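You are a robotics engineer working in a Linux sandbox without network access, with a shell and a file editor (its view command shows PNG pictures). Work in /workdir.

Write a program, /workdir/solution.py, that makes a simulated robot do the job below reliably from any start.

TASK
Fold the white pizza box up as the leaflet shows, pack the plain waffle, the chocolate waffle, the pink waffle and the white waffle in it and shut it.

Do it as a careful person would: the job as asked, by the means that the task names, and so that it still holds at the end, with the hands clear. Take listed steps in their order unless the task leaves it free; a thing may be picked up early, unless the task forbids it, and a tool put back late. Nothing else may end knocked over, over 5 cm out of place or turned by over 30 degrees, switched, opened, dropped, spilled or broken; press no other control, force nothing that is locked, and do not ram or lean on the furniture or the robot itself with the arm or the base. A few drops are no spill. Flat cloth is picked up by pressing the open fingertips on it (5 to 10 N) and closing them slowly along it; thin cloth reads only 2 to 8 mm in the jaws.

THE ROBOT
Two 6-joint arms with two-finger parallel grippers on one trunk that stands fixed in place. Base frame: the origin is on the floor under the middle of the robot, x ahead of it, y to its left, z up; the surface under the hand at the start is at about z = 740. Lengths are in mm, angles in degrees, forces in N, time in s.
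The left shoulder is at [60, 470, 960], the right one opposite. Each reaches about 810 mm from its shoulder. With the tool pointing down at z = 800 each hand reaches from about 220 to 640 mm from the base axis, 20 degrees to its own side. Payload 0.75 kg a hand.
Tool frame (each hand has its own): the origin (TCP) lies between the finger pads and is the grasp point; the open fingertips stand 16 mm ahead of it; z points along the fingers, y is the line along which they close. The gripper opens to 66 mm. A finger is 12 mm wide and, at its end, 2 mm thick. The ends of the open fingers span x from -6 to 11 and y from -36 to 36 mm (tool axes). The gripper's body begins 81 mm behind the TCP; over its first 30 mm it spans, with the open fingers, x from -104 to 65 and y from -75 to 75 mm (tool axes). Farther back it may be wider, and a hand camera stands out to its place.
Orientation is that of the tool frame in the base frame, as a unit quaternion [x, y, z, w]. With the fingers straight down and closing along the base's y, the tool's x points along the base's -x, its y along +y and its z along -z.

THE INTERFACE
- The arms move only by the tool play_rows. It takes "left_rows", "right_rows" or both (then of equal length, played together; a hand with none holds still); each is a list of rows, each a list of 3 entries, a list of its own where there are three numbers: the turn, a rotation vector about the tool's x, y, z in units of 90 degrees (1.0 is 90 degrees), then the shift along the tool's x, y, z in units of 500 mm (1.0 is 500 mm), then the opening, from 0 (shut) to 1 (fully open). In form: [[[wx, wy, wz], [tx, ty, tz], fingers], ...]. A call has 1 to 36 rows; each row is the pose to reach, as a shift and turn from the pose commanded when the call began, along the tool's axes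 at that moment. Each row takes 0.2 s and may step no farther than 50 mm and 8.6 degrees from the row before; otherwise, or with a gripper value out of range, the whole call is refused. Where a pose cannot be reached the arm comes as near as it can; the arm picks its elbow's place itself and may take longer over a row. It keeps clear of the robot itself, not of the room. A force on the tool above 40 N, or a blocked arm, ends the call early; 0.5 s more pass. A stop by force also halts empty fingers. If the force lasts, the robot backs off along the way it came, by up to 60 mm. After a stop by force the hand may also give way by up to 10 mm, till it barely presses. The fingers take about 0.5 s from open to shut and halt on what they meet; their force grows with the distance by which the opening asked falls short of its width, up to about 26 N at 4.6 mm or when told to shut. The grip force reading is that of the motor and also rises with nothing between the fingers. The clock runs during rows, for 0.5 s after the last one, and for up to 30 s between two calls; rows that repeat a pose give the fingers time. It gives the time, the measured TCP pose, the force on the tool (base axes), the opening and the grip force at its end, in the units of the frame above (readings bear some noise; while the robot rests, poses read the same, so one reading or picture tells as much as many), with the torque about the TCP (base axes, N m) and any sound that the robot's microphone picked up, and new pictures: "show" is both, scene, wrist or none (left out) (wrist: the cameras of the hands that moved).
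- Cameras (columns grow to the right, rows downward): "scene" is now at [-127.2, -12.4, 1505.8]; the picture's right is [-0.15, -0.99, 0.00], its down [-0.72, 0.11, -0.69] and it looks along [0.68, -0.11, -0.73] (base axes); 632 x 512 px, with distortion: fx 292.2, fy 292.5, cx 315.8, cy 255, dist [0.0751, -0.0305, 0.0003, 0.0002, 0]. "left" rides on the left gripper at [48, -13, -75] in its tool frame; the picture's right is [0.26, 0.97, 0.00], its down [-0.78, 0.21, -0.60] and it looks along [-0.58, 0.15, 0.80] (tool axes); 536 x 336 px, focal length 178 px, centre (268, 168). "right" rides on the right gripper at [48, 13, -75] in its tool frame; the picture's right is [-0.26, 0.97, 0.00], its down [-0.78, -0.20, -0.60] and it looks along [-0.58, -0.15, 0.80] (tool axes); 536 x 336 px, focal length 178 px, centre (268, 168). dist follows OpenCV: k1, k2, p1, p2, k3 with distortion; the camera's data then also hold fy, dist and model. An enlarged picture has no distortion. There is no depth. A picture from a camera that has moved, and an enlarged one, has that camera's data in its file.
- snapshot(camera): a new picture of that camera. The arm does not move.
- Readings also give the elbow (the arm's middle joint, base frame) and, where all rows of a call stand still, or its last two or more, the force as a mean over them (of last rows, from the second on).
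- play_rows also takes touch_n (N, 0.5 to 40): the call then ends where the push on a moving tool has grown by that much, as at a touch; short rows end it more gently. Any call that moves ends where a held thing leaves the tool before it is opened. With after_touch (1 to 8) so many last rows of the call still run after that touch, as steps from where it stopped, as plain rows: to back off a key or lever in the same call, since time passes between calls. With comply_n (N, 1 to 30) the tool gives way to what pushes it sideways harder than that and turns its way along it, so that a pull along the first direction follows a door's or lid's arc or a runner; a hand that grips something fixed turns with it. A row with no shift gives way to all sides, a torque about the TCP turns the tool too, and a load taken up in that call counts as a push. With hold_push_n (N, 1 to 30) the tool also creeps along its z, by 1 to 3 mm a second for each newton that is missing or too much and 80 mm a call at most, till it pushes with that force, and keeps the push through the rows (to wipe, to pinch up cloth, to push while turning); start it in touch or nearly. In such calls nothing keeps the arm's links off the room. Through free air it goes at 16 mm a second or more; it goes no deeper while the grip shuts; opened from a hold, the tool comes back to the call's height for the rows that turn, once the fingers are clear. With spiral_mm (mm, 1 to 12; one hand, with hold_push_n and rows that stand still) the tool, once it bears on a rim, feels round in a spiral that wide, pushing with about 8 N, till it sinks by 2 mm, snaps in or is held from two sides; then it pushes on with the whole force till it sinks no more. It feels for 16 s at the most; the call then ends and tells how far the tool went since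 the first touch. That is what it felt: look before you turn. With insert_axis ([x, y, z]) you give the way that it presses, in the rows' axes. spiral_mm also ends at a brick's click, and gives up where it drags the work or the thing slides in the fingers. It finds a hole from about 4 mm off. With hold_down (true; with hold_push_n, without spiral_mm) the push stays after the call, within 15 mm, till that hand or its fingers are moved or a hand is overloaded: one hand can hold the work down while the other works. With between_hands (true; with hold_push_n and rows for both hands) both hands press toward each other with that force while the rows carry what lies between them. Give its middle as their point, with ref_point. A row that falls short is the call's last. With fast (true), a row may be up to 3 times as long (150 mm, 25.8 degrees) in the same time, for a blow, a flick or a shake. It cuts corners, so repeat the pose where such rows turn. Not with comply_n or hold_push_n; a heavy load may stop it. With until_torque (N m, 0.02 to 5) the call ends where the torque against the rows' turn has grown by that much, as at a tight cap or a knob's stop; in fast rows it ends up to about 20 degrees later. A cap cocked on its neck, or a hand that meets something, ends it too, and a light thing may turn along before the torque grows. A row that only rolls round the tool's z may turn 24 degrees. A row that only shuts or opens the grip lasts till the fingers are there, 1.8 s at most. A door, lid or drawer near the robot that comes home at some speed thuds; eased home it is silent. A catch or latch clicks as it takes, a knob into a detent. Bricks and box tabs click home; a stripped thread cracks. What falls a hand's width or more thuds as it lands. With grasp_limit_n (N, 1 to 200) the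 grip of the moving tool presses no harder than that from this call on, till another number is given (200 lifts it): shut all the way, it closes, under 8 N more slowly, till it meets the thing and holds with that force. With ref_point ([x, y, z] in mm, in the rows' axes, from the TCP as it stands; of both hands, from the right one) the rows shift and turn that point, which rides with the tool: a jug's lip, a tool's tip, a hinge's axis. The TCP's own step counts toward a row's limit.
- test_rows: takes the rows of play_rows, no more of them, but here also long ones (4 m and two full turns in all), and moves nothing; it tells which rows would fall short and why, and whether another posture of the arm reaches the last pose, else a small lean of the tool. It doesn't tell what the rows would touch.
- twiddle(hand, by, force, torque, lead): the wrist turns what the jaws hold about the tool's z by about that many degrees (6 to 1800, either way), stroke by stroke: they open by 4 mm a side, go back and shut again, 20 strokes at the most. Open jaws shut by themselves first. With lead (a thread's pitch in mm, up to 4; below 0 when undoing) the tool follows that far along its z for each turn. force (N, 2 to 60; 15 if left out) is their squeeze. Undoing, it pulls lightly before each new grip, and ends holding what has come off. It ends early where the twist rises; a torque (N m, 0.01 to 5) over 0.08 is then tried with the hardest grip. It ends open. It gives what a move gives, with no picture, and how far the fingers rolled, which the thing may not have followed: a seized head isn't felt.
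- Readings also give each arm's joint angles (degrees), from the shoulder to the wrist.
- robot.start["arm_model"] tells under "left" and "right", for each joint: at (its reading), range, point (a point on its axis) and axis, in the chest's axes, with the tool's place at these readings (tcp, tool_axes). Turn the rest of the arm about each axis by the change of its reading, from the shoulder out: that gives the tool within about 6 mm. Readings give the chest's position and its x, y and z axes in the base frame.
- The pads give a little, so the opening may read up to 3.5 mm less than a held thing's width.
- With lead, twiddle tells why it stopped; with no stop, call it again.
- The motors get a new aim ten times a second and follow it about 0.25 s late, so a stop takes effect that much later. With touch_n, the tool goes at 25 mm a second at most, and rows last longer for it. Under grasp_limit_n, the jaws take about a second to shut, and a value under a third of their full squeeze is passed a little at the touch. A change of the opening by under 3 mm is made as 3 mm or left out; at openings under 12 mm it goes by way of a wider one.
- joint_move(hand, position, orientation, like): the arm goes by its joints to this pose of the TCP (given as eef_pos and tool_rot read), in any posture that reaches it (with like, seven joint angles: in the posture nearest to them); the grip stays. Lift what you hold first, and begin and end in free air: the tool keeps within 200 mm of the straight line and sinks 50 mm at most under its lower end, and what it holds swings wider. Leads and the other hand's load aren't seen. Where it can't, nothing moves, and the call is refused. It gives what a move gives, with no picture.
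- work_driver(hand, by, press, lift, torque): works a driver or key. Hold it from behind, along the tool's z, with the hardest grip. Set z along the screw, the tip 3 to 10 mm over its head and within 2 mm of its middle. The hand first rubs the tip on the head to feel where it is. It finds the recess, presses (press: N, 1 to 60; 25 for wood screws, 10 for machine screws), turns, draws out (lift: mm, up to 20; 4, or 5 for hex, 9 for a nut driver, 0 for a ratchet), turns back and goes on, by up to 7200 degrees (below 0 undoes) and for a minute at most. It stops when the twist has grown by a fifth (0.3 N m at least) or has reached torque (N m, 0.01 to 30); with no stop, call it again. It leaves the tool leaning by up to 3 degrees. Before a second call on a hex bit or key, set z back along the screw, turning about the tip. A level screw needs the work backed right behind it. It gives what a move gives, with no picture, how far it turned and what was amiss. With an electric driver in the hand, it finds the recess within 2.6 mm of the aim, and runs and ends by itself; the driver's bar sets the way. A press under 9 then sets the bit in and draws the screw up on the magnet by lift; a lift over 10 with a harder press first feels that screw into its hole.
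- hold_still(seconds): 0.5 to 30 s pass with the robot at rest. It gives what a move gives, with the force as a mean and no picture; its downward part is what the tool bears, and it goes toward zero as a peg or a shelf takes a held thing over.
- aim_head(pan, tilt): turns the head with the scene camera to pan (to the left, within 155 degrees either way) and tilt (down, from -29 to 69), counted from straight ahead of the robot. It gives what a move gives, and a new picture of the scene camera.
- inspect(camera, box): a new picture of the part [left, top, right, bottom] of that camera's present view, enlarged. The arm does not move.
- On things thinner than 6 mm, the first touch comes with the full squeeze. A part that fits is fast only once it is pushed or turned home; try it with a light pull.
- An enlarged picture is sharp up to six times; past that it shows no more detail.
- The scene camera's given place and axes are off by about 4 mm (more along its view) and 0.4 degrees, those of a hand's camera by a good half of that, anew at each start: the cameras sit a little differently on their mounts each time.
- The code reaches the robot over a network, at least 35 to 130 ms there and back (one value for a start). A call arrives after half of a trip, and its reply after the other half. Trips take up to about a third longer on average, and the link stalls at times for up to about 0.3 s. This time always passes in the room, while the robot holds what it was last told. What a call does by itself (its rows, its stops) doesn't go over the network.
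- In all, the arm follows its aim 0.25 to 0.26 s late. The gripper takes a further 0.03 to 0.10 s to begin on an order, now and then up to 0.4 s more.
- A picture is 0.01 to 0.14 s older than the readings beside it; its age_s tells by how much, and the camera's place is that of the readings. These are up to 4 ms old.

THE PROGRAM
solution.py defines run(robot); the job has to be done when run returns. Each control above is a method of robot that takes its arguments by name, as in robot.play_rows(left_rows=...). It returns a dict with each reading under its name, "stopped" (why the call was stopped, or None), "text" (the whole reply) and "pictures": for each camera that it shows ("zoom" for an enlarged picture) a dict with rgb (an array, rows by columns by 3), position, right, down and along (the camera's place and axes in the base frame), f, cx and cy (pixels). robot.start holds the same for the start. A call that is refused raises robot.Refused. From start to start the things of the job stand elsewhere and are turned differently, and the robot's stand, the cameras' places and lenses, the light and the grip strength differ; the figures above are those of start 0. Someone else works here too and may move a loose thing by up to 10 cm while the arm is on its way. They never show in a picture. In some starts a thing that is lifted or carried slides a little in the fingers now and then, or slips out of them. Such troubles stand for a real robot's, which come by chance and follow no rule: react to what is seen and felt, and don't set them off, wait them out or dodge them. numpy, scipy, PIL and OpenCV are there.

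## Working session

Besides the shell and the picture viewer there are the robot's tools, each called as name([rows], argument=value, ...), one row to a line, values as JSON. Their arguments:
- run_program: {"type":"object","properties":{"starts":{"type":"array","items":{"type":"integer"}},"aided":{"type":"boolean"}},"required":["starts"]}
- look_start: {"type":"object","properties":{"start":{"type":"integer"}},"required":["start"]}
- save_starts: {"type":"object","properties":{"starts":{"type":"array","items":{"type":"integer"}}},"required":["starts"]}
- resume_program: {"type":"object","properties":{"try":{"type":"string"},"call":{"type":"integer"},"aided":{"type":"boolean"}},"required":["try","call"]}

Start 0 reads:
t: 0.0
left_eef_pos: [337.8, 100.6, 990.8]
left_tool_rot: [0.003, 1.0, 0.007, -0.004]
left_ft_force: [0.5, -1.0, 0.3]
left_ft_torque: [-0.02, -0.02, -0.01]
left_gripper_width: 66.1
left_finger_force: 0.1
left_joint angles: [53.1, 21.8, 0.0, 73.2, 0.0, 86.0, 52.8]
left_elbow: [160.0, 337.2, 1217.1]
right_eef_pos: [433.1, -313.8, 976.9]
right_tool_rot: [-0.001, 1.0, -0.003, -0.006]
right_ft_force: [-0.5, 0.9, -1.0]
right_ft_torque: [0.0, 0.03, -0.03]
right_gripper_width: 66.1
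right_finger_force: 0.0
right_joint angles: [22.8, 10.8, 0.0, 92.1, 0.0, 77.9, 22.6]
right_elbow: [165.9, -426.0, 1244.0]
chest position: [0.1, 0.1, 960.0]
chest axes: [[1.0, -0.0004, 0.0], [0.0004, 1.0, 0.0], [0.0, 0.0, 1.0]]
head pan, tilt: [-8.8, 46.7]
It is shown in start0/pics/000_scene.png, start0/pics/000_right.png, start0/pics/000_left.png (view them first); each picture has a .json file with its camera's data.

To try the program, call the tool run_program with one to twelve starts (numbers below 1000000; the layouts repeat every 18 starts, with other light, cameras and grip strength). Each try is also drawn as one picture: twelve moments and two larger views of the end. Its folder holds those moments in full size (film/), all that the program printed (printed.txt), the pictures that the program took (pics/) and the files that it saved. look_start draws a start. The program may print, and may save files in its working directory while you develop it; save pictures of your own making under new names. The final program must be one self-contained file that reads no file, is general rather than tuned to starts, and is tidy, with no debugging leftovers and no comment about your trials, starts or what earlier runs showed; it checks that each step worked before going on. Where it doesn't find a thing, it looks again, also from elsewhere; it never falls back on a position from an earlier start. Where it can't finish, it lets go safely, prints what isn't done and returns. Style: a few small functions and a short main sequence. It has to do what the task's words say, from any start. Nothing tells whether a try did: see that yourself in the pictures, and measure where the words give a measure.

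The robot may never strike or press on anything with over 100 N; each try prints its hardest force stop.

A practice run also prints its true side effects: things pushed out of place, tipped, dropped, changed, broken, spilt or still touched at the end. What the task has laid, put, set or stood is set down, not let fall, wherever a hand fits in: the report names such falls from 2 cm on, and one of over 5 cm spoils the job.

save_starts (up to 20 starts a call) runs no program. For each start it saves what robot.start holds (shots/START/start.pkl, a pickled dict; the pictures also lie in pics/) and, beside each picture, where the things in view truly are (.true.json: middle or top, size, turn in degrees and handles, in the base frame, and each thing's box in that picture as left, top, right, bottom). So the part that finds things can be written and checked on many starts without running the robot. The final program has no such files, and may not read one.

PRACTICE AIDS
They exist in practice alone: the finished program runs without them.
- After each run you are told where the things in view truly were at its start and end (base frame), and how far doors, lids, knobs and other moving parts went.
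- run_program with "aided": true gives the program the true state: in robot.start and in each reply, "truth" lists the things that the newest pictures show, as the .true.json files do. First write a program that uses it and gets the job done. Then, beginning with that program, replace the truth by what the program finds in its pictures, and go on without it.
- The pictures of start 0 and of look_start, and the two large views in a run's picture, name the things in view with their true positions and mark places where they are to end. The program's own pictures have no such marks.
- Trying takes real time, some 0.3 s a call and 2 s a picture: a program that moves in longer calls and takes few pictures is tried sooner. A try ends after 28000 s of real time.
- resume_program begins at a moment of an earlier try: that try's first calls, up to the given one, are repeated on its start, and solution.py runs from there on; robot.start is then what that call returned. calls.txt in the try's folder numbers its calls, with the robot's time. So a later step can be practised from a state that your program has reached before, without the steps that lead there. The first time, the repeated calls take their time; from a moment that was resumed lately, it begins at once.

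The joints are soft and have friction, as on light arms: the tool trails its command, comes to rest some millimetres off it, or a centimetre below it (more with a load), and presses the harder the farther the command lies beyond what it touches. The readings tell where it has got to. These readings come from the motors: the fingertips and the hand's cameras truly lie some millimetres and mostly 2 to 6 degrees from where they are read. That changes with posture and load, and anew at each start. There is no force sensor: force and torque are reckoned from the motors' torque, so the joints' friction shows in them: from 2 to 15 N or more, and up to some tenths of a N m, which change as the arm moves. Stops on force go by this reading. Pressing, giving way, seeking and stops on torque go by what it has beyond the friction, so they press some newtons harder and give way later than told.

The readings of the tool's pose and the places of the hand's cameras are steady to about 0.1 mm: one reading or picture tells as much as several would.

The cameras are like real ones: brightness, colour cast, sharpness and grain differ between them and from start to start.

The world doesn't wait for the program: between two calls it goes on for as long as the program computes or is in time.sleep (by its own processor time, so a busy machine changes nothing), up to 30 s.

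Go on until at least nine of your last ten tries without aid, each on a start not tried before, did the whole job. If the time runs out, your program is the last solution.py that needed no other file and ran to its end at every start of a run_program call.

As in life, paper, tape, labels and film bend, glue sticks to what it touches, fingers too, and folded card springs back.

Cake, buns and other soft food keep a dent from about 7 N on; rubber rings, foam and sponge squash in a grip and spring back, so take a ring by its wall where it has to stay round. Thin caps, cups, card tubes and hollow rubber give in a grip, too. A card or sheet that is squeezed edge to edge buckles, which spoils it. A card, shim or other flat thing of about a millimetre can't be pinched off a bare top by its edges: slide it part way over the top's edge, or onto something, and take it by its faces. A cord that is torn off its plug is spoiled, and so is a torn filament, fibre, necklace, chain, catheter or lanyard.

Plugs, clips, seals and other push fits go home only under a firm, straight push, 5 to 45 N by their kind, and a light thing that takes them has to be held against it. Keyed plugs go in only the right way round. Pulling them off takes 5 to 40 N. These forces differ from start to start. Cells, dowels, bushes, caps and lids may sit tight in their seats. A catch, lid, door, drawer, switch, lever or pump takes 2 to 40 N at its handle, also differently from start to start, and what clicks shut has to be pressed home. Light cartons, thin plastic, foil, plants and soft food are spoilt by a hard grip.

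```bash
cd /workdir; ls -laR . | head -50; cat start0/pics/*.json; nproc; free -g; python3 -V; pip list 2>/dev/null
```

```text
.:
total 16
drwxr-xr-x  4 agent agent 4096 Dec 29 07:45 .
drwxr-xr-x 22 root  root  4096 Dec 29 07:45 ..
drwxr-xr-x  2 agent agent 4096 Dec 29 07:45 pics
drwxr-xr-x  3 agent agent 4096 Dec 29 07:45 start0

./pics:
total 8
drwxr-xr-x 2 agent agent 4096 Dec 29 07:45 .
drwxr-xr-x 4 agent agent 4096 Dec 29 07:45 ..

./start0:
total 12
drwxr-xr-x 3 agent agent 4096 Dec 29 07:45 .
drwxr-xr-x 4 agent agent 4096 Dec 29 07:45 ..
drwxr-xr-x 2 agent agent 4096 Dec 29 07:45 pics

./start0/pics:
total 1080
drwxr-xr-x 2 agent agent   4096 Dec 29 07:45 .
drwxr-xr-x 3 agent agent   4096 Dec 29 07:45 ..
-rw-r--r-- 1 agent agent    195 Jan  1  1970 000_left.json
-rw-r--r-- 1 agent agent 235363 Jan  1  1970 000_left.png
-rw-r--r-- 1 agent agent    197 Jan  1  1970 000_right.json
-rw-r--r-- 1 agent agent 294656 Jan  1  1970 000_right.png
-rw-r--r-- 1 agent agent    274 Jan  1  1970 000_scene.json
-rw-r--r-- 1 agent agent 552779 Jan  1  1970 000_scene.png
{"position": [290.7, 87.0, 1066.8], "right": [-0.2521, 0.9676, 0.0138], "down": [0.7816, 0.1952, 0.5925], "along": [0.5706, 0.1602, -0.8054], "f": 178.4, "cx": 268.0, "cy": 168.0, "age_s": 0.034}{"position": [387.2, -301.4, 1051.9], "right": [0.2536, 0.9673, -0.0106], "down": [0.7833, -0.1989, 0.589], "along": [0.5676, -0.1577, -0.8081], "f": 178.4, "cx": 268.0, "cy": 168.0, "age_s": 0.03}{"position": [-127.2, -12.4, 1505.8], "right": [-0.154, -0.9881, 0.0], "down": [-0.7186, 0.112, -0.6863], "along": [0.6781, -0.1057, -0.7273], "f": 292.2, "cx": 315.8, "cy": 255.0, "fy": 292.5, "dist": [0.0751, -0.0305, 0.0003, 0.0002, 0], "model": "radial", "age_s": 0.031}2
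               total        used        free      shared  buff/cache   available
Mem:               3           0           3           0           0           3
Swap:              0           0           0
Python 3.13.15
```

View /workdir/start0/pics/000_scene.png

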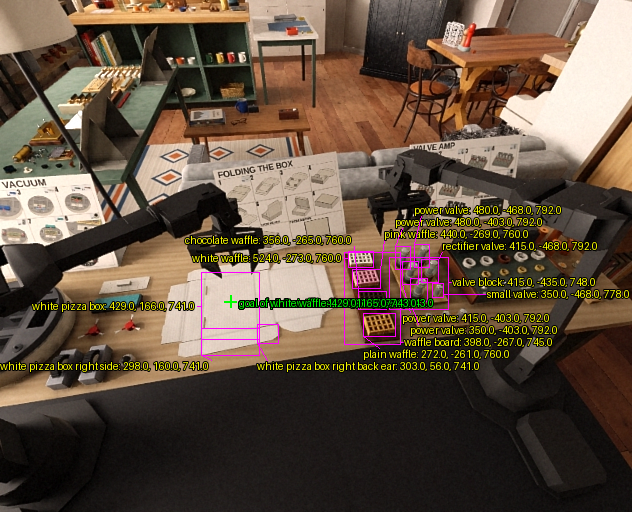

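View /workdir/start0/pics/000_right.png

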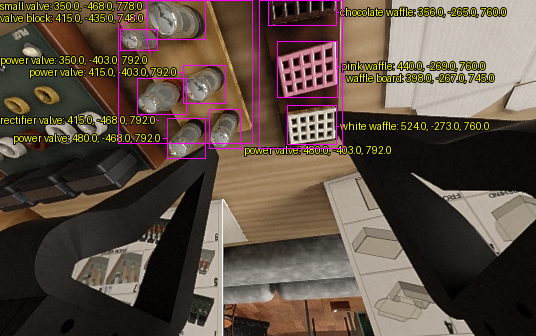

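View /workdir/start0/pics/000_left.png

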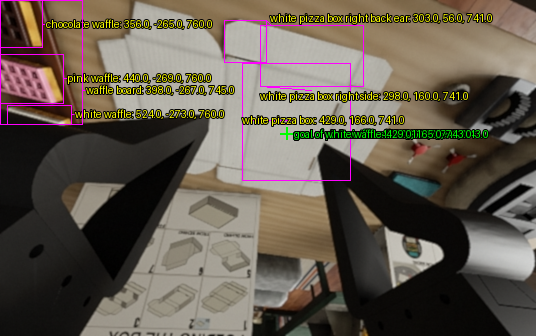

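save_starts(starts=[0,1,2,3,4,5,6,7,8,9,10,11,12,13,14,15,16,17])

```text
shots/0: start.pkl, pics/000_scene.true.json, pics/000_right.true.json, pics/000_left.true.json
shots/1: start.pkl, pics/000_scene.true.json, pics/000_right.true.json, pics/000_left.true.json
shots/2: start.pkl, pics/000_scene.true.json, pics/000_right.true.json, pics/000_left.true.json
shots/3: start.pkl, pics/000_scene.true.json, pics/000_right.true.json, pics/000_left.true.json
shots/4: start.pkl, pics/000_scene.true.json, pics/000_right.true.json, pics/000_left.true.json
shots/5: start.pkl, pics/000_scene.true.json, pics/000_right.true.json, pics/000_left.true.json
shots/6: start.pkl, pics/000_scene.true.json, pics/000_right.true.json, pics/000_left.true.json
shots/7: start.pkl, pics/000_scene.true.json, pics/000_right.true.json, pics/000_left.true.json
shots/8: start.pkl, pics/000_scene.true.json, pics/000_right.true.json, pics/000_left.true.json
shots/9: start.pkl, pics/000_scene.true.json, pics/000_right.true.json, pics/000_left.true.json
shots/10: start.pkl, pics/000_scene.true.json, pics/000_right.true.json, pics/000_left.true.json
shots/11: start.pkl, pics/000_scene.true.json, pics/000_right.true.json, pics/000_left.true.json
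shots/12: start.pkl, pics/000_scene.true.json, pics/000_right.true.json, pics/000_left.true.json
shots/13: start.pkl, pics/000_scene.true.json, pics/000_right.true.json, pics/000_left.true.json
shots/14: start.pkl, pics/000_scene.true.json, pics/000_right.true.json, pics/000_left.true.json
shots/15: start.pkl, pics/000_scene.true.json, pics/000_right.true.json, pics/000_left.true.json
shots/16: start.pkl, pics/000_scene.true.json, pics/000_right.true.json, pics/000_left.true.json
shots/17: start.pkl, pics/000_scene.true.json, pics/000_right.true.json, pics/000_left.true.json
```

```bash
cd /workdir; python3 -c "
import numpy, scipy, cv2, PIL; print(numpy.__version__, scipy.__version__, cv2.__version__, PIL.__version__)
import pkgutil; print([m.name for m in pkgutil.iter_modules() if 'site-packages' in str(m.module_finder) ])"; ls -R | head -40
```

```text
2.3.5 1.16.1 4.12.0 12.3.0
['OpenGL', 'PIL', 'absl', 'etils', 'fsspec', 'glfw', 'importlib_resources', 'mujoco', 'numpy', 'scipy', 'typing_extensions', 'zipp']
.:
pics
shots
start0

./pics:

./shots:
0
1
10
11
12
13
14
15
16
17
2
3
4
5
6
7
8
9

./shots/0:
pics
start.pkl

./shots/0/pics:
000_left.json
000_left.png
000_left.true.json
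000_right.json
000_right.png
000_right.true.json
000_scene.json
000_scene.png
```

```bash
cd /workdir; cat shots/0/pics/000_scene.true.json; echo; python3 -c "
import pickle
d=pickle.load(open('shots/0/start.pkl','rb'))
for k,v in d.items():
    if k=='pictures':
        for kk,vv in v.items(): print(kk,{a:(b if a!='rgb' else b.shape) for a,b in vv.items()})
    else: print(k,':',v)
"
python3 -c "
from PIL import Image
ims=[Image.open(f'shots/{i}/pics/000_scene.png') for i in range(18)]
for k in range(3):
    W=Image.new('RGB',(632*3,512*2))
    for j in range(6):
        im=ims[k*6+j]; print(im.size); W.paste(im,((j%3)*632,(j//3)*512))
    W.save(f'/tmp/m{k}.png')
"
```

```text
{"time_s": 0.0, "things": [{"name": "white pizza box", "centre": [429.0, 166.0, 741.0], "size": [213.0, 158.0, 3.0], "yaw": -177.0, "tilt": 0, "foot_top_z": [740.0, 743.0], "box": [201, 272, 259, 339]}, {"name": "plain waffle", "centre": [272.0, -261.0, 760.0], "size": [76.0, 52.0, 21.0], "yaw": -90.0, "tilt": 0, "foot_top_z": [750.0, 771.0], "box": [363, 313, 395, 336]}, {"name": "white pizza box inside", "top": [429.0, 165.0, 743.0], "size": [186.0, 121.0], "yaw": -177.0}, {"name": "chocolate waffle", "centre": [356.0, -265.0, 760.0], "size": [76.0, 52.0, 21.0], "yaw": -97.0, "tilt": 0, "foot_top_z": [750.0, 771.0], "box": [358, 291, 386, 309]}, {"name": "pink waffle", "centre": [440.0, -269.0, 760.0], "size": [76.0, 52.0, 21.0], "yaw": -91.0, "tilt": 0, "foot_top_z": [750.0, 771.0], "box": [352, 269, 380, 288]}, {"name": "white waffle", "centre": [524.0, -273.0, 760.0], "size": [76.0, 52.0, 21.0], "yaw": -95.0, "tilt": 0, "foot_top_z": [750.0, 771.0], "box": [348, 251, 373, 267]}, {"name": "power valve", "centre": [415.0, -403.0, 792.0], "size": [32.0, 32.0, 94.0], "yaw": -90.0, "tilt": 0, "foot_top_z":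 [745.0, 839.0], "box": [402, 261, 418, 284]}, {"name": "power valve", "centre": [480.0, -403.0, 792.0], "size": [32.0, 32.0, 94.0], "yaw": -90.0, "tilt": 0, "foot_top_z": [745.0, 839.0], "box": [395, 246, 410, 269]}, {"name": "power valve", "centre": [350.0, -403.0, 792.0], "size": [32.0, 32.0, 94.0], "yaw": -90.0, "tilt": 0, "foot_top_z": [745.0, 839.0], "box": [410, 278, 427, 301]}, {"name": "waffle board", "centre": [398.0, -267.0, 745.0], "size": [100.0, 340.0, 10.0], "yaw": -93.0, "tilt": 0, "foot_top_z": [740.0, 750.0], "box": [344, 252, 400, 344]}, {"name": "rectifier valve", "centre": [415.0, -468.0, 792.0], "size": [37.0, 37.0, 94.0], "yaw": -90.0, "tilt": 0, "foot_top_z": [745.0, 839.0], "box": [421, 259, 438, 282]}, {"name": "power valve", "centre": [480.0, -468.0, 792.0], "size": [32.0, 32.0, 94.0], "yaw": -90.0, "tilt": 0, "foot_top_z": [745.0, 839.0], "box": [414, 244, 429, 267]}, {"name": "white pizza box right back ear", "centre": [303.0, 56.0, 741.0], "handles": [[308.0, 35.0, 741.0]], "moves": "turns", "axis": [-1.0, -0.05, 0.0], "pivot": [301.0, 84.0, 741.0], "now": 0.0, "shut_open": [90.0, 0.0], "box": [257, 324, 278, 343]}, {"name": "valve block", "centre": [415.0, -435.0, 748.0], "size": [120.0, 186.0, 16.0], "yaw": -90.0, "tilt": 0, "foot_top_z": [740.0, 756.0], "box": [389, 257, 448, 309]}, {"name": "white pizza box right side", "centre": [298.0, 160.0, 741.0], "moves": "turns", "axis": [-0.05, 1.0, 0.0], "pivot": [323.0, 161.0, 741.0], "now": 0.0, "shut_open": [90.0, 0.0], "box": [201, 328, 259, 355]}, {"name": "small valve", "centre": [350.0, -468.0, 778.0], "size": [20.0, 20.0, 57.0], "yaw": -90.0, "tilt": 0, "foot_top_z": [749.0, 806.0], "box": [432, 283, 443, 297]}]}
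stopped : None
text : t: 0.0
left_eef_pos: [337.8, 100.6, 990.8]
left_tool_rot: [0.003, 1.0, 0.007, -0.004]
left_ft_force: [0.5, -1.0, 0.3]
left_ft_torque: [-0.02, -0.02, -0.01]
left_gripper_width: 66.1
left_finger_force: 0.1
left_joint angles: [53.1, 21.8, 0.0, 73.2, 0.0, 86.0, 52.8]
left_elbow: [160.0, 337.2, 1217.1]
right_eef_pos: [433.1, -313.8, 976.9]
right_tool_rot: [-0.001, 1.0, -0.003, -0.006]
right_ft_force: [-0.5, 0.9, -1.0]
right_ft_torque: [0.0, 0.03, -0.03]
right_gripper_width: 66.1
right_finger_force: 0.0
right_joint angles: [22.8, 10.8, 0.0, 92.1, 0.0, 77.9, 22.6]
right_elbow: [165.9, -426.0, 1244.0]
chest position: [0.1, 0.1, 960.0]
chest axes: [[1.0, -0.0004, 0.0], [0.0004, 1.0, 0.0], [0.0, 0.0, 1.0]]
head pan, tilt: [-8.8, 46.7]
t : 0.0
left_eef_pos : [337.8, 100.6, 990.8]
left_tool_rot : [0.003, 1.0, 0.007, -0.004]
left_ft_force : [0.5, -1.0, 0.3]
left_ft_torque : [-0.02, -0.02, -0.01]
left_gripper_width : 66.1
left_finger_force : 0.1
left_joint angles : [53.1, 21.8, 0.0, 73.2, 0.0, 86.0, 52.8]
left_elbow : [160.0, 337.2, 1217.1]
right_eef_pos : [433.1, -313.8, 976.9]
right_tool_rot : [-0.001, 1.0, -0.003, -0.006]
right_ft_force : [-0.5, 0.9, -1.0]
right_ft_torque : [0.0, 0.03, -0.03]
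right_gripper_width : 66.1
right_finger_force : 0.0
right_joint angles : [22.8, 10.8, 0.0, 92.1, 0.0, 77.9, 22.6]
right_elbow : [165.9, -426.0, 1244.0]
chest position : [0.1, 0.1, 960.0]
chest axes : [[1.0, -0.0004, 0.0], [0.0004, 1.0, 0.0], [0.0, 0.0, 1.0]]
head pan, tilt : [-8.8, 46.7]
scene {'position': array([-127.2,  -12.4, 1505.8]), 'right': array([-0.154 , -0.9881,  0.    ]), 'down': array([-0.7186,  0.112 , -0.6863]), 'along': array([ 0.6781, -0.1057, -0.7273]), 'f': 292.2, 'cx': 315.8, 'cy': 255.0, 'fy': 292.5, 'dist': array([ 0.0751, -0.0305,  0.0003,  0.0002,  0.    ]), 'model': 'radial', 'age_s': 0.031, 'rgb': (512, 632, 3)}
right {'position': array([ 387.2, -301.4, 1051.9]), 'right': array([ 0.2536,  0.9673, -0.0106]), 'down': array([ 0.7833, -0.1989,  0.589 ]), 'along': array([ 0.5676, -0.1577, -0.8081]), 'f': 178.4, 'cx': 268.0, 'cy': 168.0, 'age_s': 0.03, 'rgb': (336, 536, 3)}
left {'position': array([ 290.7,   87. , 1066.8]), 'right': array([-0.2521,  0.9676,  0.0138]), 'down': array([0.7816, 0.1952, 0.5925]), 'along': array([ 0.5706,  0.1602, -0.8054]), 'f': 178.4, 'cx': 268.0, 'cy': 168.0, 'age_s': 0.034, 'rgb': (336, 536, 3)}
arm_model : {'left': {'at': [53.08, 21.77, 0.0, 73.17, -0.03, 86.0, 52.78], 'range': [[-175.0, 175.0], [-104.0, 70.0], [0.0, 0.0], [2.0, 178.0], [-175.0, 175.0], [-105.0, 126.0], [-175.0, 175.0]], 'point': [[60.0, 470.0, -48.0], [60.0, 470.0, 0.0], [60.0, 470.0, 0.0], [160.1, 336.8, 256.5], [279.7, 177.5, 239.3], [339.6, 97.9, 230.7], [338.6, 99.3, 125.9]], 'axis': [[0.0, 0.0, -1.0], [0.7995, 0.6007, 0.0], [0.0, 0.0, 0.0], [0.7995, 0.6007, 0.0], [-0.5984, 0.7965, 0.0862], [0.7995, 0.6006, 0.0005], [0.0095, -0.0135, 0.9999]], 'slides': [False, False, False, False, False, False, False], 'tcp': [337.8, 100.5, 30.9], 'tool_axes': [[-1.0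, 0.0044, 0.0087], [0.0045, 0.9999, 0.0134], [-0.0087, 0.0134, -0.9999]]}, 'right': {'at': [22.76, 10.81, 0.0, 92.06, -0.04, 77.93, 22.6], 'range': [[-175.0, 175.0], [-104.0, 70.0], [0.0, 0.0], [2.0, 178.0], [-175.0, 175.0], [-105.0, 126.0], [-175.0, 175.0]], 'point': [[60.0, -470.0, -48.1], [60.0, -470.0, 0.0], [60.0, -470.0, 0.0], [165.8, -425.6, 283.5], [345.6, -350.2, 238.9], [435.5, -312.5, 216.7], [434.2, -313.1, 111.9]], 'axis': [[0.0, 0.0, 1.0], [-0.3868, 0.9222, 0.0], [0.0, 0.0, 0.0], [-0.3868, 0.9222, 0.0], [0.899, 0.3771, -0.2228], [-0.387, 0.9221, -0.0008], [-0.0126, -0.0061, -0.9999]], 'slides': [False, False, False, False, False, False, False], 'tcp': [433.1, -313.7, 16.9], 'tool_axes': [[-0.9999, -0.0021, 0.0118], [-0.0022, 1.0, -0.0061], [-0.0118, -0.0061, -0.9999]]}}
(632, 512)
(632, 512)
(632, 512)
(632, 512)
(632, 512)
(632, 512)
(632, 512)
(632, 512)
(632, 512)
(632, 512)
(632, 512)
(632, 512)
(632, 512)
(632, 512)
(632, 512)
(632, 512)
(632, 512)
(632, 512)
```

View /tmp/m0.png

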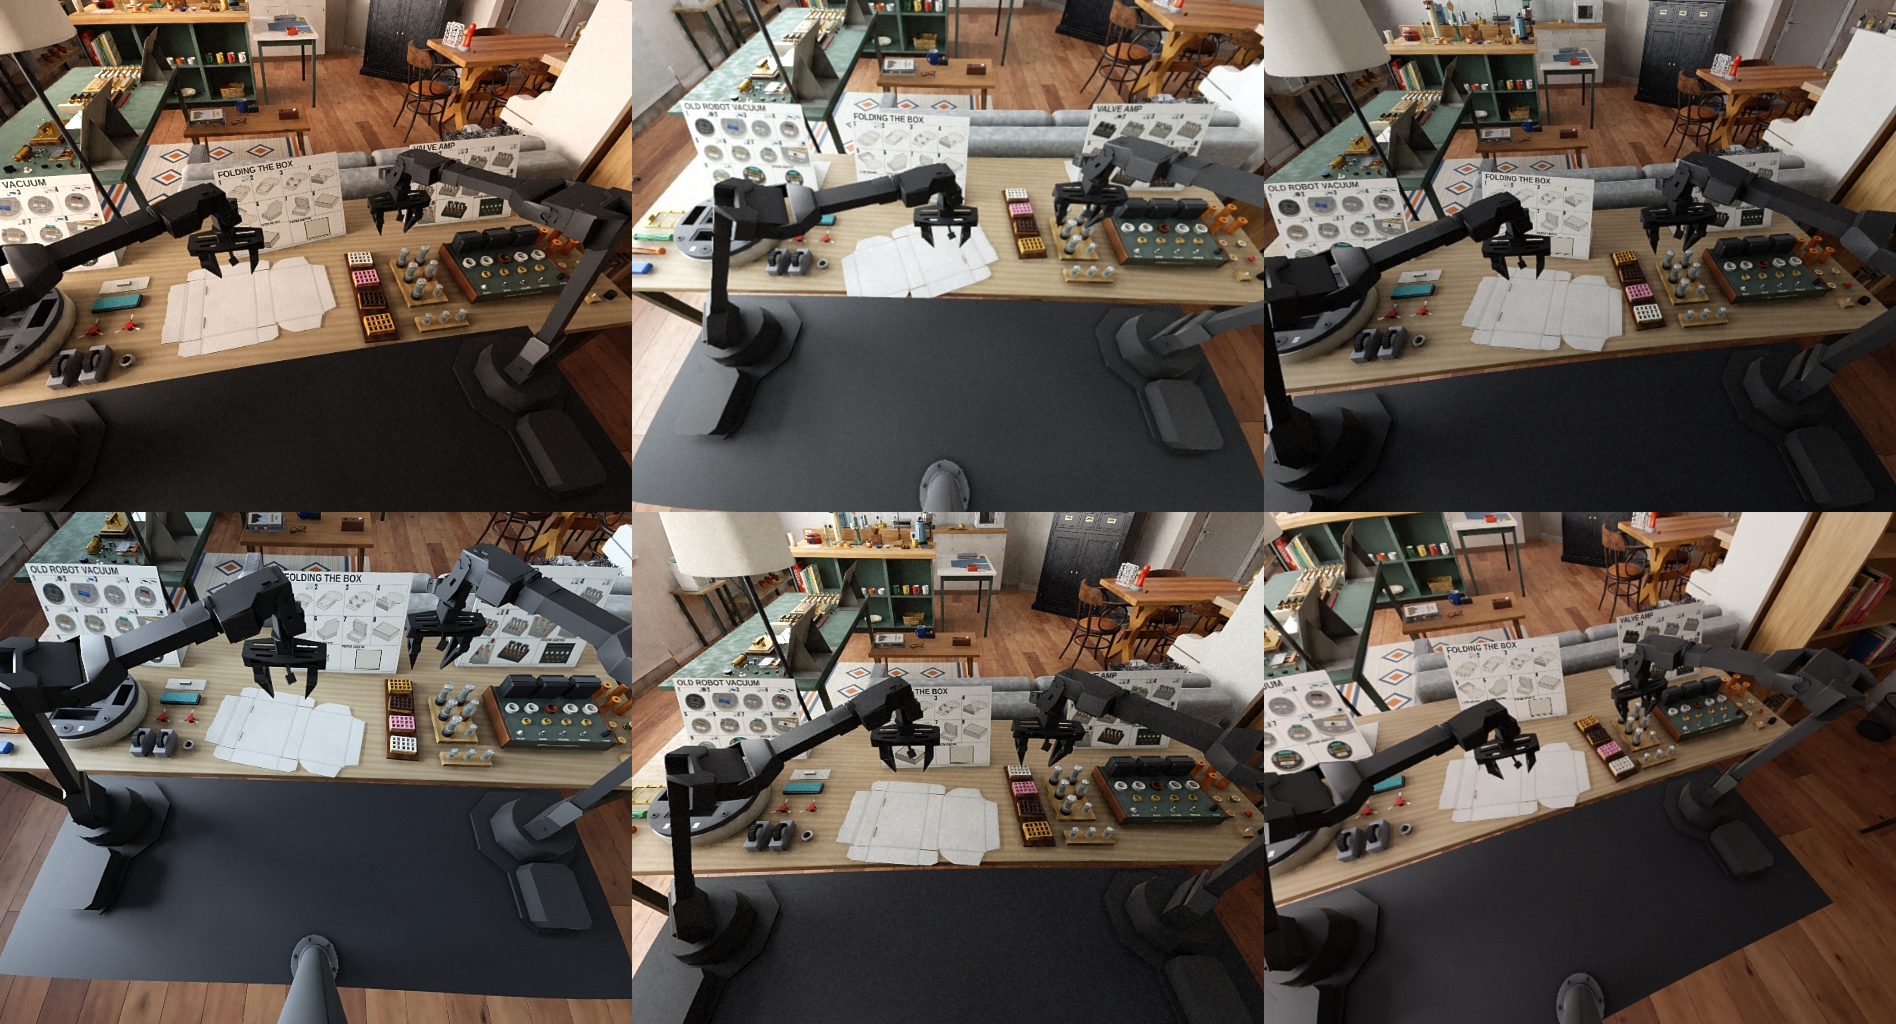

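View /tmp/m1.png

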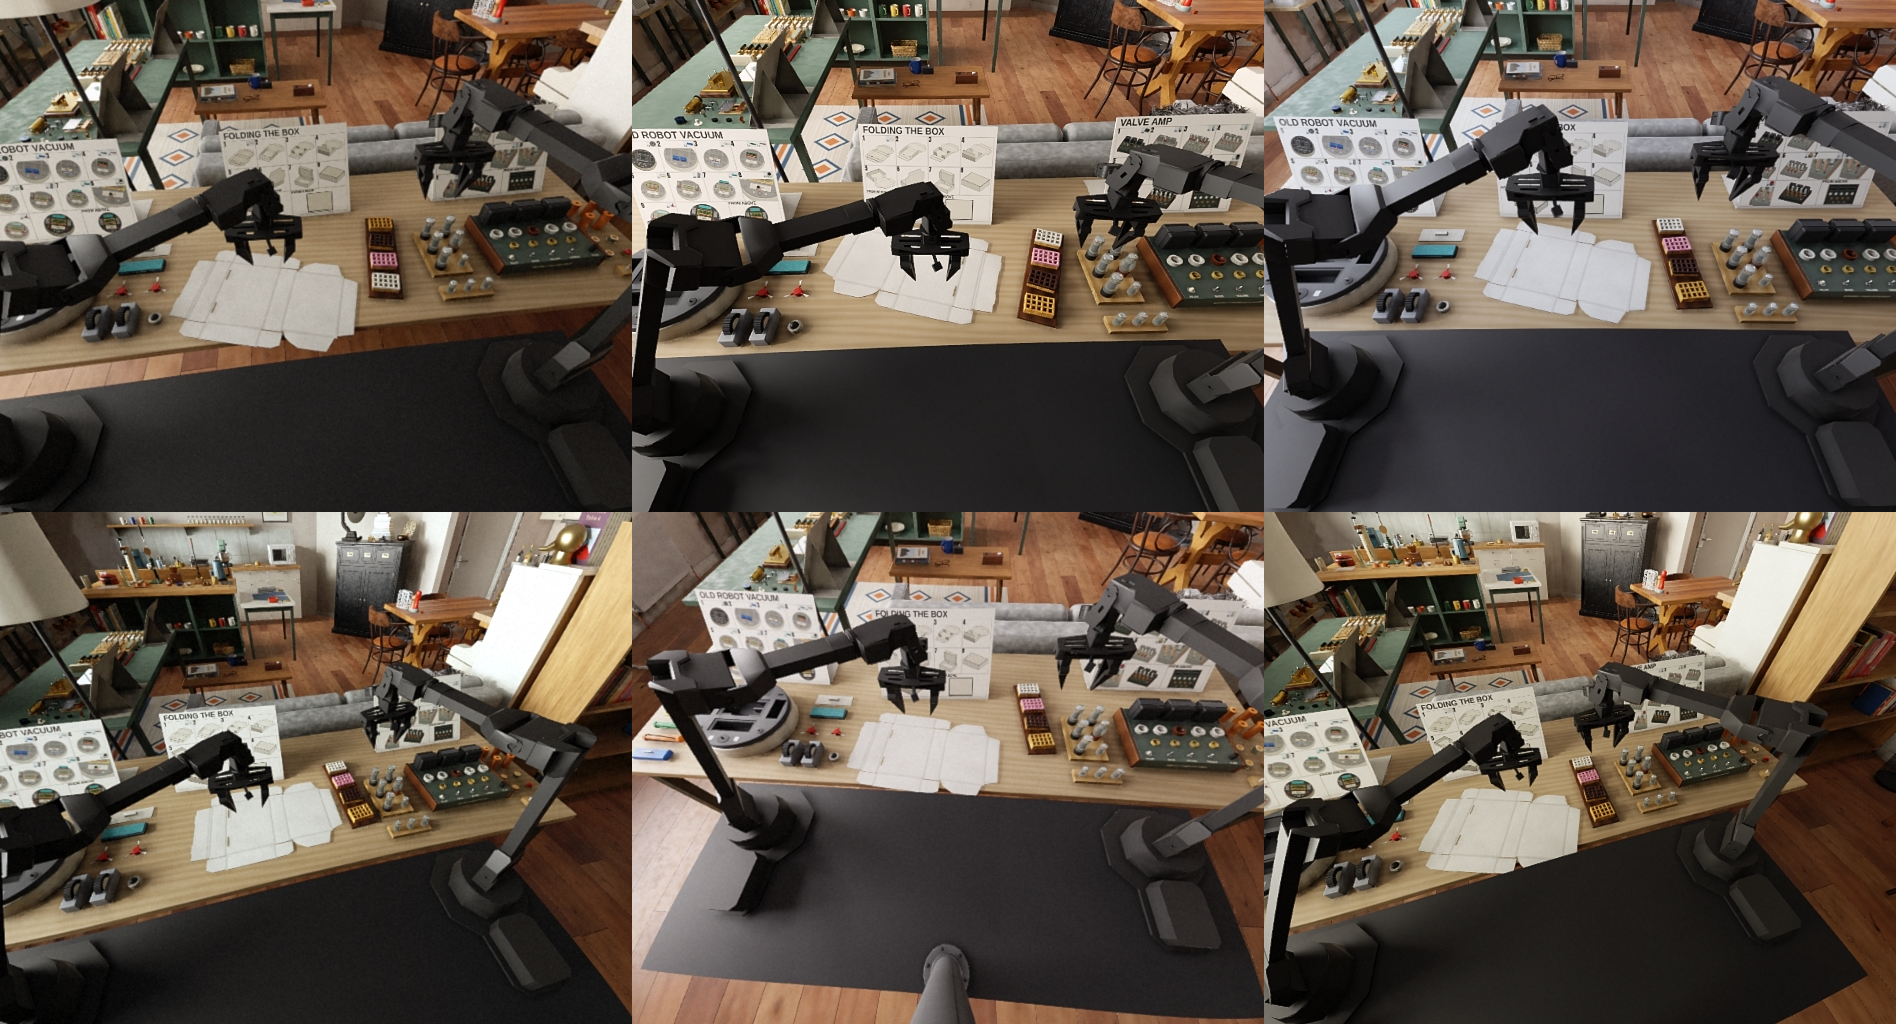

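View /tmp/m2.png

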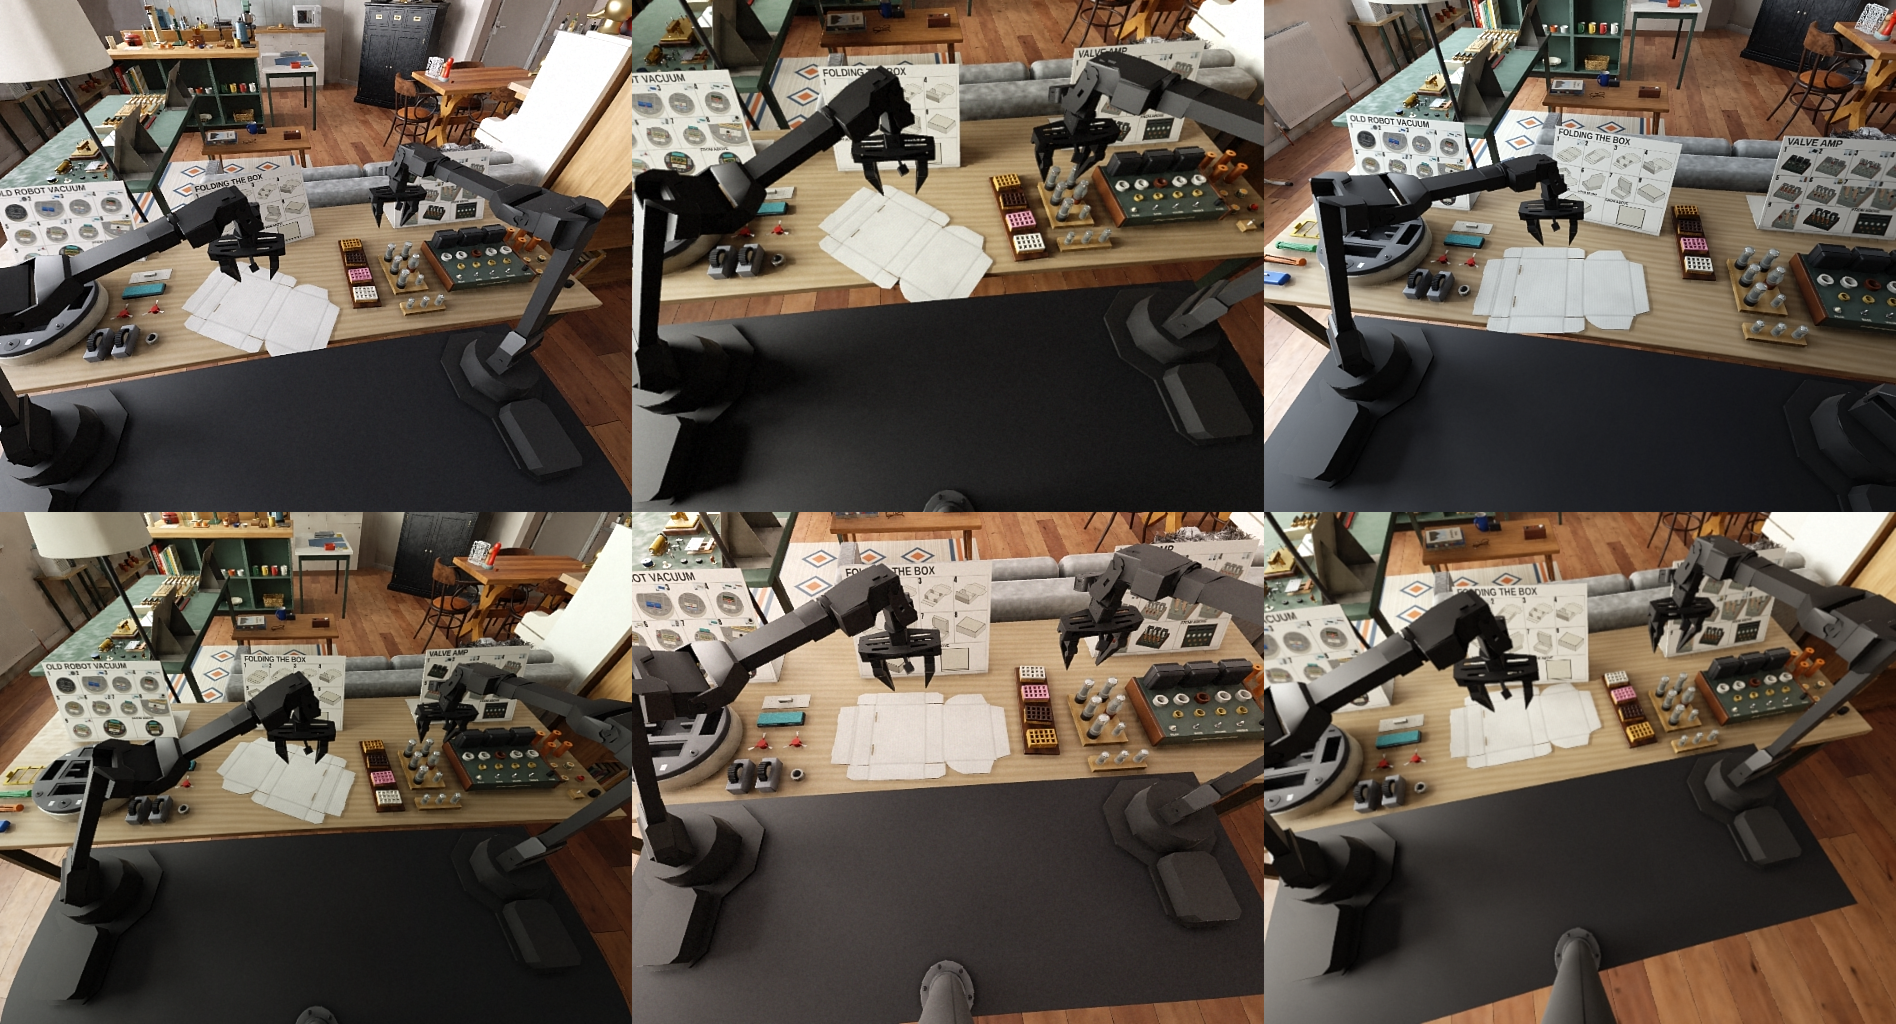

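```bash
cd /workdir; python3 - <<'E'
import json,glob,pickle
for i in range(18):
    T={}
    for c in ['scene','left','right']:
        for t in json.load(open(f'shots/{i}/pics/000_{c}.true.json'))['things']:
            T[t['name']]=t
    d=pickle.load(open(f'shots/{i}/start.pkl','rb'))
    b=T.get('white pizza box'); w=T.get('waffle board')
    print(i,b['centre'],b['size'],b['yaw'],'| board',w['centre'],w['yaw'],'|',[ (T[n+' waffle']['centre'],T[n+' waffle']['yaw']) for n in ['plain','white'] if n+' waffle' in T], d['chest position'], d['pictures']['scene']['position'],d['pictures']['scene']['f'])
    print('    ',[k[16:] for k in T if 'pizza' in k])
E
cat > solution.py <<'E'
import numpy as np
from PIL import Image
def save(r,name,cam):
    Image.fromarray(r['pictures'][cam]['rgb']).save(name+'.png')
def run(robot):
    rows=[[[0,0,0],[0,0.4*(i+1)/10,-0.1*(i+1)/10],1] for i in range(10)]
    r=robot.play_rows(left_rows=rows,show='scene')
    print(r['text'])
    for i,b in enumerate([[205,145,355,260],[210,160,285,215],[275,150,350,205],[210,190,285,245],[275,185,350,240],[150,240,350,370],[155,250,255,320],[155,295,255,365],[240,250,340,320],[240,290,340,360],[335,240,415,350]]):
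        r=robot.inspect(camera='scene',box=b)
        print(r['text'], {k:(v if k!='rgb' else v.shape) for k,v in r['pictures']['zoom'].items()})
E
```

```text
0 [429.0, 166.0, 741.0] [213.0, 158.0, 3.0] -177.0 | board [398.0, -267.0, 745.0] -93.0 | [([272.0, -261.0, 760.0], -90.0), ([524.0, -273.0, 760.0], -95.0)] [0.1, 0.1, 960.0] [-127.2  -12.4 1505.8] 292.2
     ['', 'inside', 'right back ear', 'right side']Traceback (most recent call last):
  File "<stdin>", line 9, in <module>
TypeError: 'NoneType' object is not subscriptable
```

run_program(starts=[0], aided=true)

```text
start 0: the program ran to its end; ended at 4 s after 12 calls; force stops 0; side effects: none; picture: runs/002_start0/film.png
truly, at the start (base frame, mm): white pizza box middle [429.0, 166.0, 741.0], turned -177.0 degrees; plain waffle middle [272.0, -261.0, 760.0], turned -90.0 degrees; white pizza box inside top [429.0, 165.0, 743.0], turned -177.0 degrees; chocolate waffle middle [356.0, -265.0, 760.0], turned -97.0 degrees; pink waffle middle [440.0, -269.0, 760.0], turned -91.0 degrees; white waffle middle [524.0, -273.0, 760.0], turned -95.0 degrees; power valve middle [415.0, -403.0, 792.0], turned -90.0 degrees; power valve middle [480.0, -403.0, 792.0], turned -90.0 degrees; power valve middle [350.0, -403.0, 792.0], turned -90.0 degrees; waffle board middle [398.0, -267.0, 745.0], turned -93.0 degrees; rectifier valve middle [415.0, -468.0, 792.0], turned -90.0 degrees; power valve middle [480.0, -468.0, 792.0], turned -90.0 degrees; white pizza box right back ear middle [303.0, 56.0, 741.0], turned to 0.0 degrees (shut 90.0, open 0.0); valve block middle [415.0, -435.0, 748.0], turned -90.0 degrees; white pizza box right side middle [298.0, 160.0, 741.0], turned to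 0.0 degrees (shut 90.0, open 0.0); small valve middle [350.0, -468.0, 778.0], turned -90.0 degrees
truly, at the end (base frame, mm): white pizza box middle [429.0, 166.0, 741.0], turned -177.0 degrees; plain waffle middle [272.0, -261.0, 760.0], turned -90.0 degrees; white pizza box inside top [429.0, 165.0, 743.0], turned -177.0 degrees; chocolate waffle middle [356.0, -265.0, 760.0], turned -97.0 degrees; pink waffle middle [440.0, -269.0, 760.0], turned -91.0 degrees; white waffle middle [524.0, -273.0, 760.0], turned -95.0 degrees; power valve middle [415.0, -403.0, 792.0], turned -90.0 degrees; power valve middle [480.0, -403.0, 792.0], turned -90.0 degrees; power valve middle [350.0, -403.0, 792.0], turned -90.0 degrees; waffle board middle [398.0, -267.0, 745.0], turned -93.0 degrees; rectifier valve middle [415.0, -468.0, 792.0], turned -90.0 degrees; power valve middle [480.0, -468.0, 792.0], turned -90.0 degrees; valve block middle [415.0, -435.0, 748.0], turned -90.0 degrees; small valve middle [350.0, -468.0, 778.0], turned -90.0 degrees; small valve middle [260.0, -395.0, 778.0], turned -90.0 degrees; small valve middle [260.0, -445.0, 778.0], turned -90.0 degrees
truly, parts that move: white pizza box right back ear turns from 90 (shut) to 0 (open) degrees: 0 at the start, 0 to 0 on the way, 0 at the end; white pizza box right side turns from 90 (shut) to 0 (open) degrees: 0 at the start, 0 to 0 on the way, 0 at the end
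), 'f': 2469.5, 'cx': 343.4, 'cy': 905.3, 'age_s': 0.021, 'rgb': (511, 632, 3)}
8.51 times; it has an f, cx and cy of its own {'position': array([-127.2,  -12.5, 1505.8]), 'right': array([-0.1536, -0.9881,  0.    ]), 'down': array([-0.7186,  0.1117, -0.6863]), 'along': array([ 0.6782, -0.1054, -0.7273]), 'f': 2487.5, 'cx': 892.8, 'cy': 572.9, 'age_s': 0.044, 'rgb': (511, 632, 3)}
8.44 times; it has an f, cx and cy of its own {'position': array([-127.2,  -12.5, 1505.8]), 'right': array([-0.1536, -0.9881,  0.    ]), 'down': array([-0.7186,  0.1117, -0.6863]), 'along': array([ 0.6782, -0.1054, -0.7273]), 'f': 2467.0, 'cx': 343.7, 'cy': 612.5, 'age_s': 0.034, 'rgb': (511, 632, 3)}
3.21 times; it has an f, cx and cy of its own {'position': array([-127.2,  -12.5, 1505.8]), 'right': array([-0.1536, -0.9881,  0.    ]), 'down': array([-0.7186,  0.1117, -0.6863]), 'along': array([ 0.6782, -0.1054, -0.7273]), 'f': 939.1, 'cx': 522.2, 'cy': 96.9, 'age_s': 0.024, 'rgb': (511, 632, 3)}
6.49 times; it has an f, cx and cy of its own {'position': array([-127.2,  -12.5, 1505.8]), 'right': array([-0.1536, -0.9881,  0.    ]), 'down': array([-0.7186,  0.1117, -0.6863]), 'along': array([ 0.6782, -0.1054, -0.7273]), 'f': 1896.9, 'cx': 1024.2, 'cy': 62.1, 'age_s': 0.014, 'rgb': (511, 632, 3)}
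6.48 times; it has an f, cx and cy of its own {'position': array([-127.2,  -12.5, 1505.8]), 'right': array([-0.1536, -0.9881,  0.    ]), 'down': array([-0.7186,  0.1117, -0.6863]), 'along': array([ 0.6782, -0.1054, -0.7273]), 'f': 1892.3, 'cx': 1020.8, 'cy': -223.1, 'age_s': 0.027, 'rgb': (511, 632, 3)}
6.34 times; it has an f, cx and cy of its own {'position': array([-127.2,  -12.5, 1505.8]), 'right': array([-0.1536, -0.9881,  0.    ]), 'down': array([-0.7186,  0.1117, -0.6863]), 'along': array([ 0.6782, -0.1054, -0.7273]), 'f': 1852.6, 'cx': 478.4, 'cy': 66.1, 'age_s': 0.017, 'rgb': (511, 632, 3)}
6.35 times; it has an f, cx and cy of its own {'position': array([-127.2,  -12.5, 1505.8]), 'right': array([-0.1536, -0.9881,  0.    ]), 'down': array([-0.7186,  0.1117, -0.6863]), 'along': array([ 0.6782, -0.1054, -0.7273]), 'f': 1855.5, 'cx': 478.7, 'cy': -184.9, 'age_s': 0.04, 'rgb': (511, 632, 3)}
4.68 times; it has an f, cx and cy of its own {'position': array([-127.2,  -12.5, 1505.8]), 'right': array([-0.1536, -0.9881,  0.    ]), 'down': array([-0.7186,  0.1117, -0.6863]), 'along': array([ 0.6782, -0.1054, -0.7273]), 'f': 1367.3, 'cx': 41.3, 'cy': 70.0, 'age_s': 0.03, 'rgb': (511, 632, 3)}
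```

```bash
cd /workdir; ls -R runs | head -80; cat runs/002_start0/calls.txt; head -c 2500 runs/002_start0/printed.txt
```

```text
runs:
002_start0

runs/002_start0:
calls.txt
film
film.png
pics
printed.txt
solution.py

runs/002_start0/film:
00_0s.png
01_0s.png
02_0s.png
03_3s.png
04_3s.png
05_3s.png
06_3s.png
07_3s.png
08_3s.png
09_4s.png
10_4s.png
11_4s.png

runs/002_start0/pics:
000_left.json
000_left.png
000_right.json
000_right.png
000_scene.json
000_scene.png
001_scene.json
001_scene.png
002_zoom.json
002_zoom.png
003_zoom.json
003_zoom.png
004_zoom.json
004_zoom.png
005_zoom.json
005_zoom.png
006_zoom.json
006_zoom.png
007_zoom.json
007_zoom.png
008_zoom.json
008_zoom.png
009_zoom.json
009_zoom.png
010_zoom.json
010_zoom.png
011_zoom.json
011_zoom.png
012_zoom.json
012_zoom.png
1 2.6 s play_rows
2 2.7 s inspect
3 2.8 s inspect
4 2.9 s inspect
5 3.0 s inspect
6 3.0 s inspect
7 3.1 s inspect
8 3.2 s inspect
9 3.3 s inspect
10 3.4 s inspect
11 3.5 s inspect
12 3.6 s inspect
t: 2.6
left_eef_pos: [340.9, 297.9, 1040.8]
left_tool_rot: [0.002, 1.0, 0.003, -0.005]
left_ft_force: [5.4, -2.3, 0.8]
left_ft_torque: [-0.08, -0.14, 0.01]
left_gripper_width: 66.1
left_finger_force: 0.1
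left_joint angles: [31.5, -5.1, 0.0, 99.6, 0.1, 86.2, 31.2]
left_elbow: [88.0, 453.3, 1264.0]
right_eef_pos: [433.2, -313.6, 977.0]
right_tool_rot: [-0.001, 1.0, -0.003, -0.006]
right_ft_force: [0.0, -1.0, -0.3]
right_ft_torque: [0.03, -0.01, 0.03]
right_gripper_width: 66.1
right_finger_force: 0.1
right_joint angles: [22.8, 10.8, 0.0, 92.1, -0.1, 77.9, 22.6]
right_elbow: [166.0, -426.0, 1242.9]
left joints allow a turn about the tool's z of: [200.0, -140.0]
chest position: [0.1, 0.1, 960.0]
chest axes: [[1.0, 0.0, 0.0], [0.0, 1.0, 0.0], [0.0, 0.0, 1.0]]
head pan, tilt: [-8.8, 46.7]
4.24 times; it has an f, cx and cy of its own {'position': array([-127.2,  -12.5, 1505.8]), 'right': array([-0.1536, -0.9881,  0.    ]), 'down': array([-0.7186,  0.1117, -0.6863]), 'along': array([ 0.6782, -0.1054, -0.7273]), 'f': 1239.9, 'cx': 465.7, 'cy': 475.5, 'age_s': 0.041, 'rgb': (511, 632, 3)}
8.52 times; it has an f, cx and cy of its own {'position': array([-127.2,  -12.5, 1505.8]), 'right': array([-0.1536, -0.9881,  0.    ]), 'down': array([-0.7186,  0.1117, -0.6863]), 'along': array([ 0.6782, -0.1054, -0.7273]), 'f': 2490.2, 'cx': 892.4, 'cy': 825.1, 'age_s': 0.031, 'rgb': (511, 632, 3)}
8.45 times; it has an f, cx and cy of its own {'position': array([-127.2,  -12.5, 1505.8]), 'right': array([-0.1536, -0.9881,  0.    ]), 'down': array([-0.7186,  0.1117, -0.6863]), 'along': array([ 0.6782, -0.1054, -0.7273]), 'f': 2469.5, 'cx': 343.4, 'cy': 905.3, 'age_s': 0.021, 'rgb': (511, 632, 3)}
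8.51 times; it has an f, cx and cy of its own {'position': array([-127.2,  -12.5, 1505.8]), 'right': array([-0.1536, -0.9881,  0.    ]), 'down': array([-0.7186,  0.1117, -0.6863]), 'along': array([ 0.6782, -0.1054, -0.7273]), 'f': 2487.5, 'cx': 892.8, 'cy': 572.9, 'age_s': 0.044, 'rgb': (511, 632, 3)}
8.44 times; it has an f, cx and cy of its own {'position': array([-127.2,  -12.5, 1505.8]), 'right': array([-0.1536, -0.9881,  0.    ]), 'down': array([-0.7186,  0.1117, -0.6863]), 'along': array([ 0.6782, -0.1054, -0.7273]), 'f': 2467.0, 'cx': 343.7, 'cy': 612.5, 'age_s': 0.034, 'rgb': (511, 632, 3)}
3.21 times; it has an f, cx and cy of its own {'position': array([-127.2,  -12.5, 1505.8]), 'right': array([-0.1536, -0.9881,  0.    ]), 'down': array([-0.7186,  0.1117, -0.6863]), 'along': ar
```

```bash
cd /workdir; cat > /tmp/mont.py <<'E'
import sys
from PIL import Image, ImageDraw
out=sys.argv[1]; cols=int(sys.argv[2]); fs=sys.argv[3:]
ims=[Image.open(f).convert('RGB') for f in fs]
w=max(i.size[0] for i in ims); h=max(i.size[1] for i in ims)
W=Image.new('RGB',(w*cols,h*((len(ims)+cols-1)//cols)))
for j,im in enumerate(ims):
    ImageDraw.Draw(im).text((3,3),fs[j].split('/')[-1],fill=(255,255,0))
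    W.paste(im,((j%cols)*w,(j//cols)*h))
W.save(out)
E
cp /tmp/mont.py /workdir/mont.py; cd runs/002_start0/pics; python3 /tmp/mont.py /tmp/a.png 2 003_zoom.png 004_zoom.png 005_zoom.png 006_zoom.png;  python3 /tmp/mont.py /tmp/b.png 3 007_zoom.png 008_zoom.png 010_zoom.png 012_zoom.png 009_zoom.png 011_zoom.png
```

```text
(no output)
```

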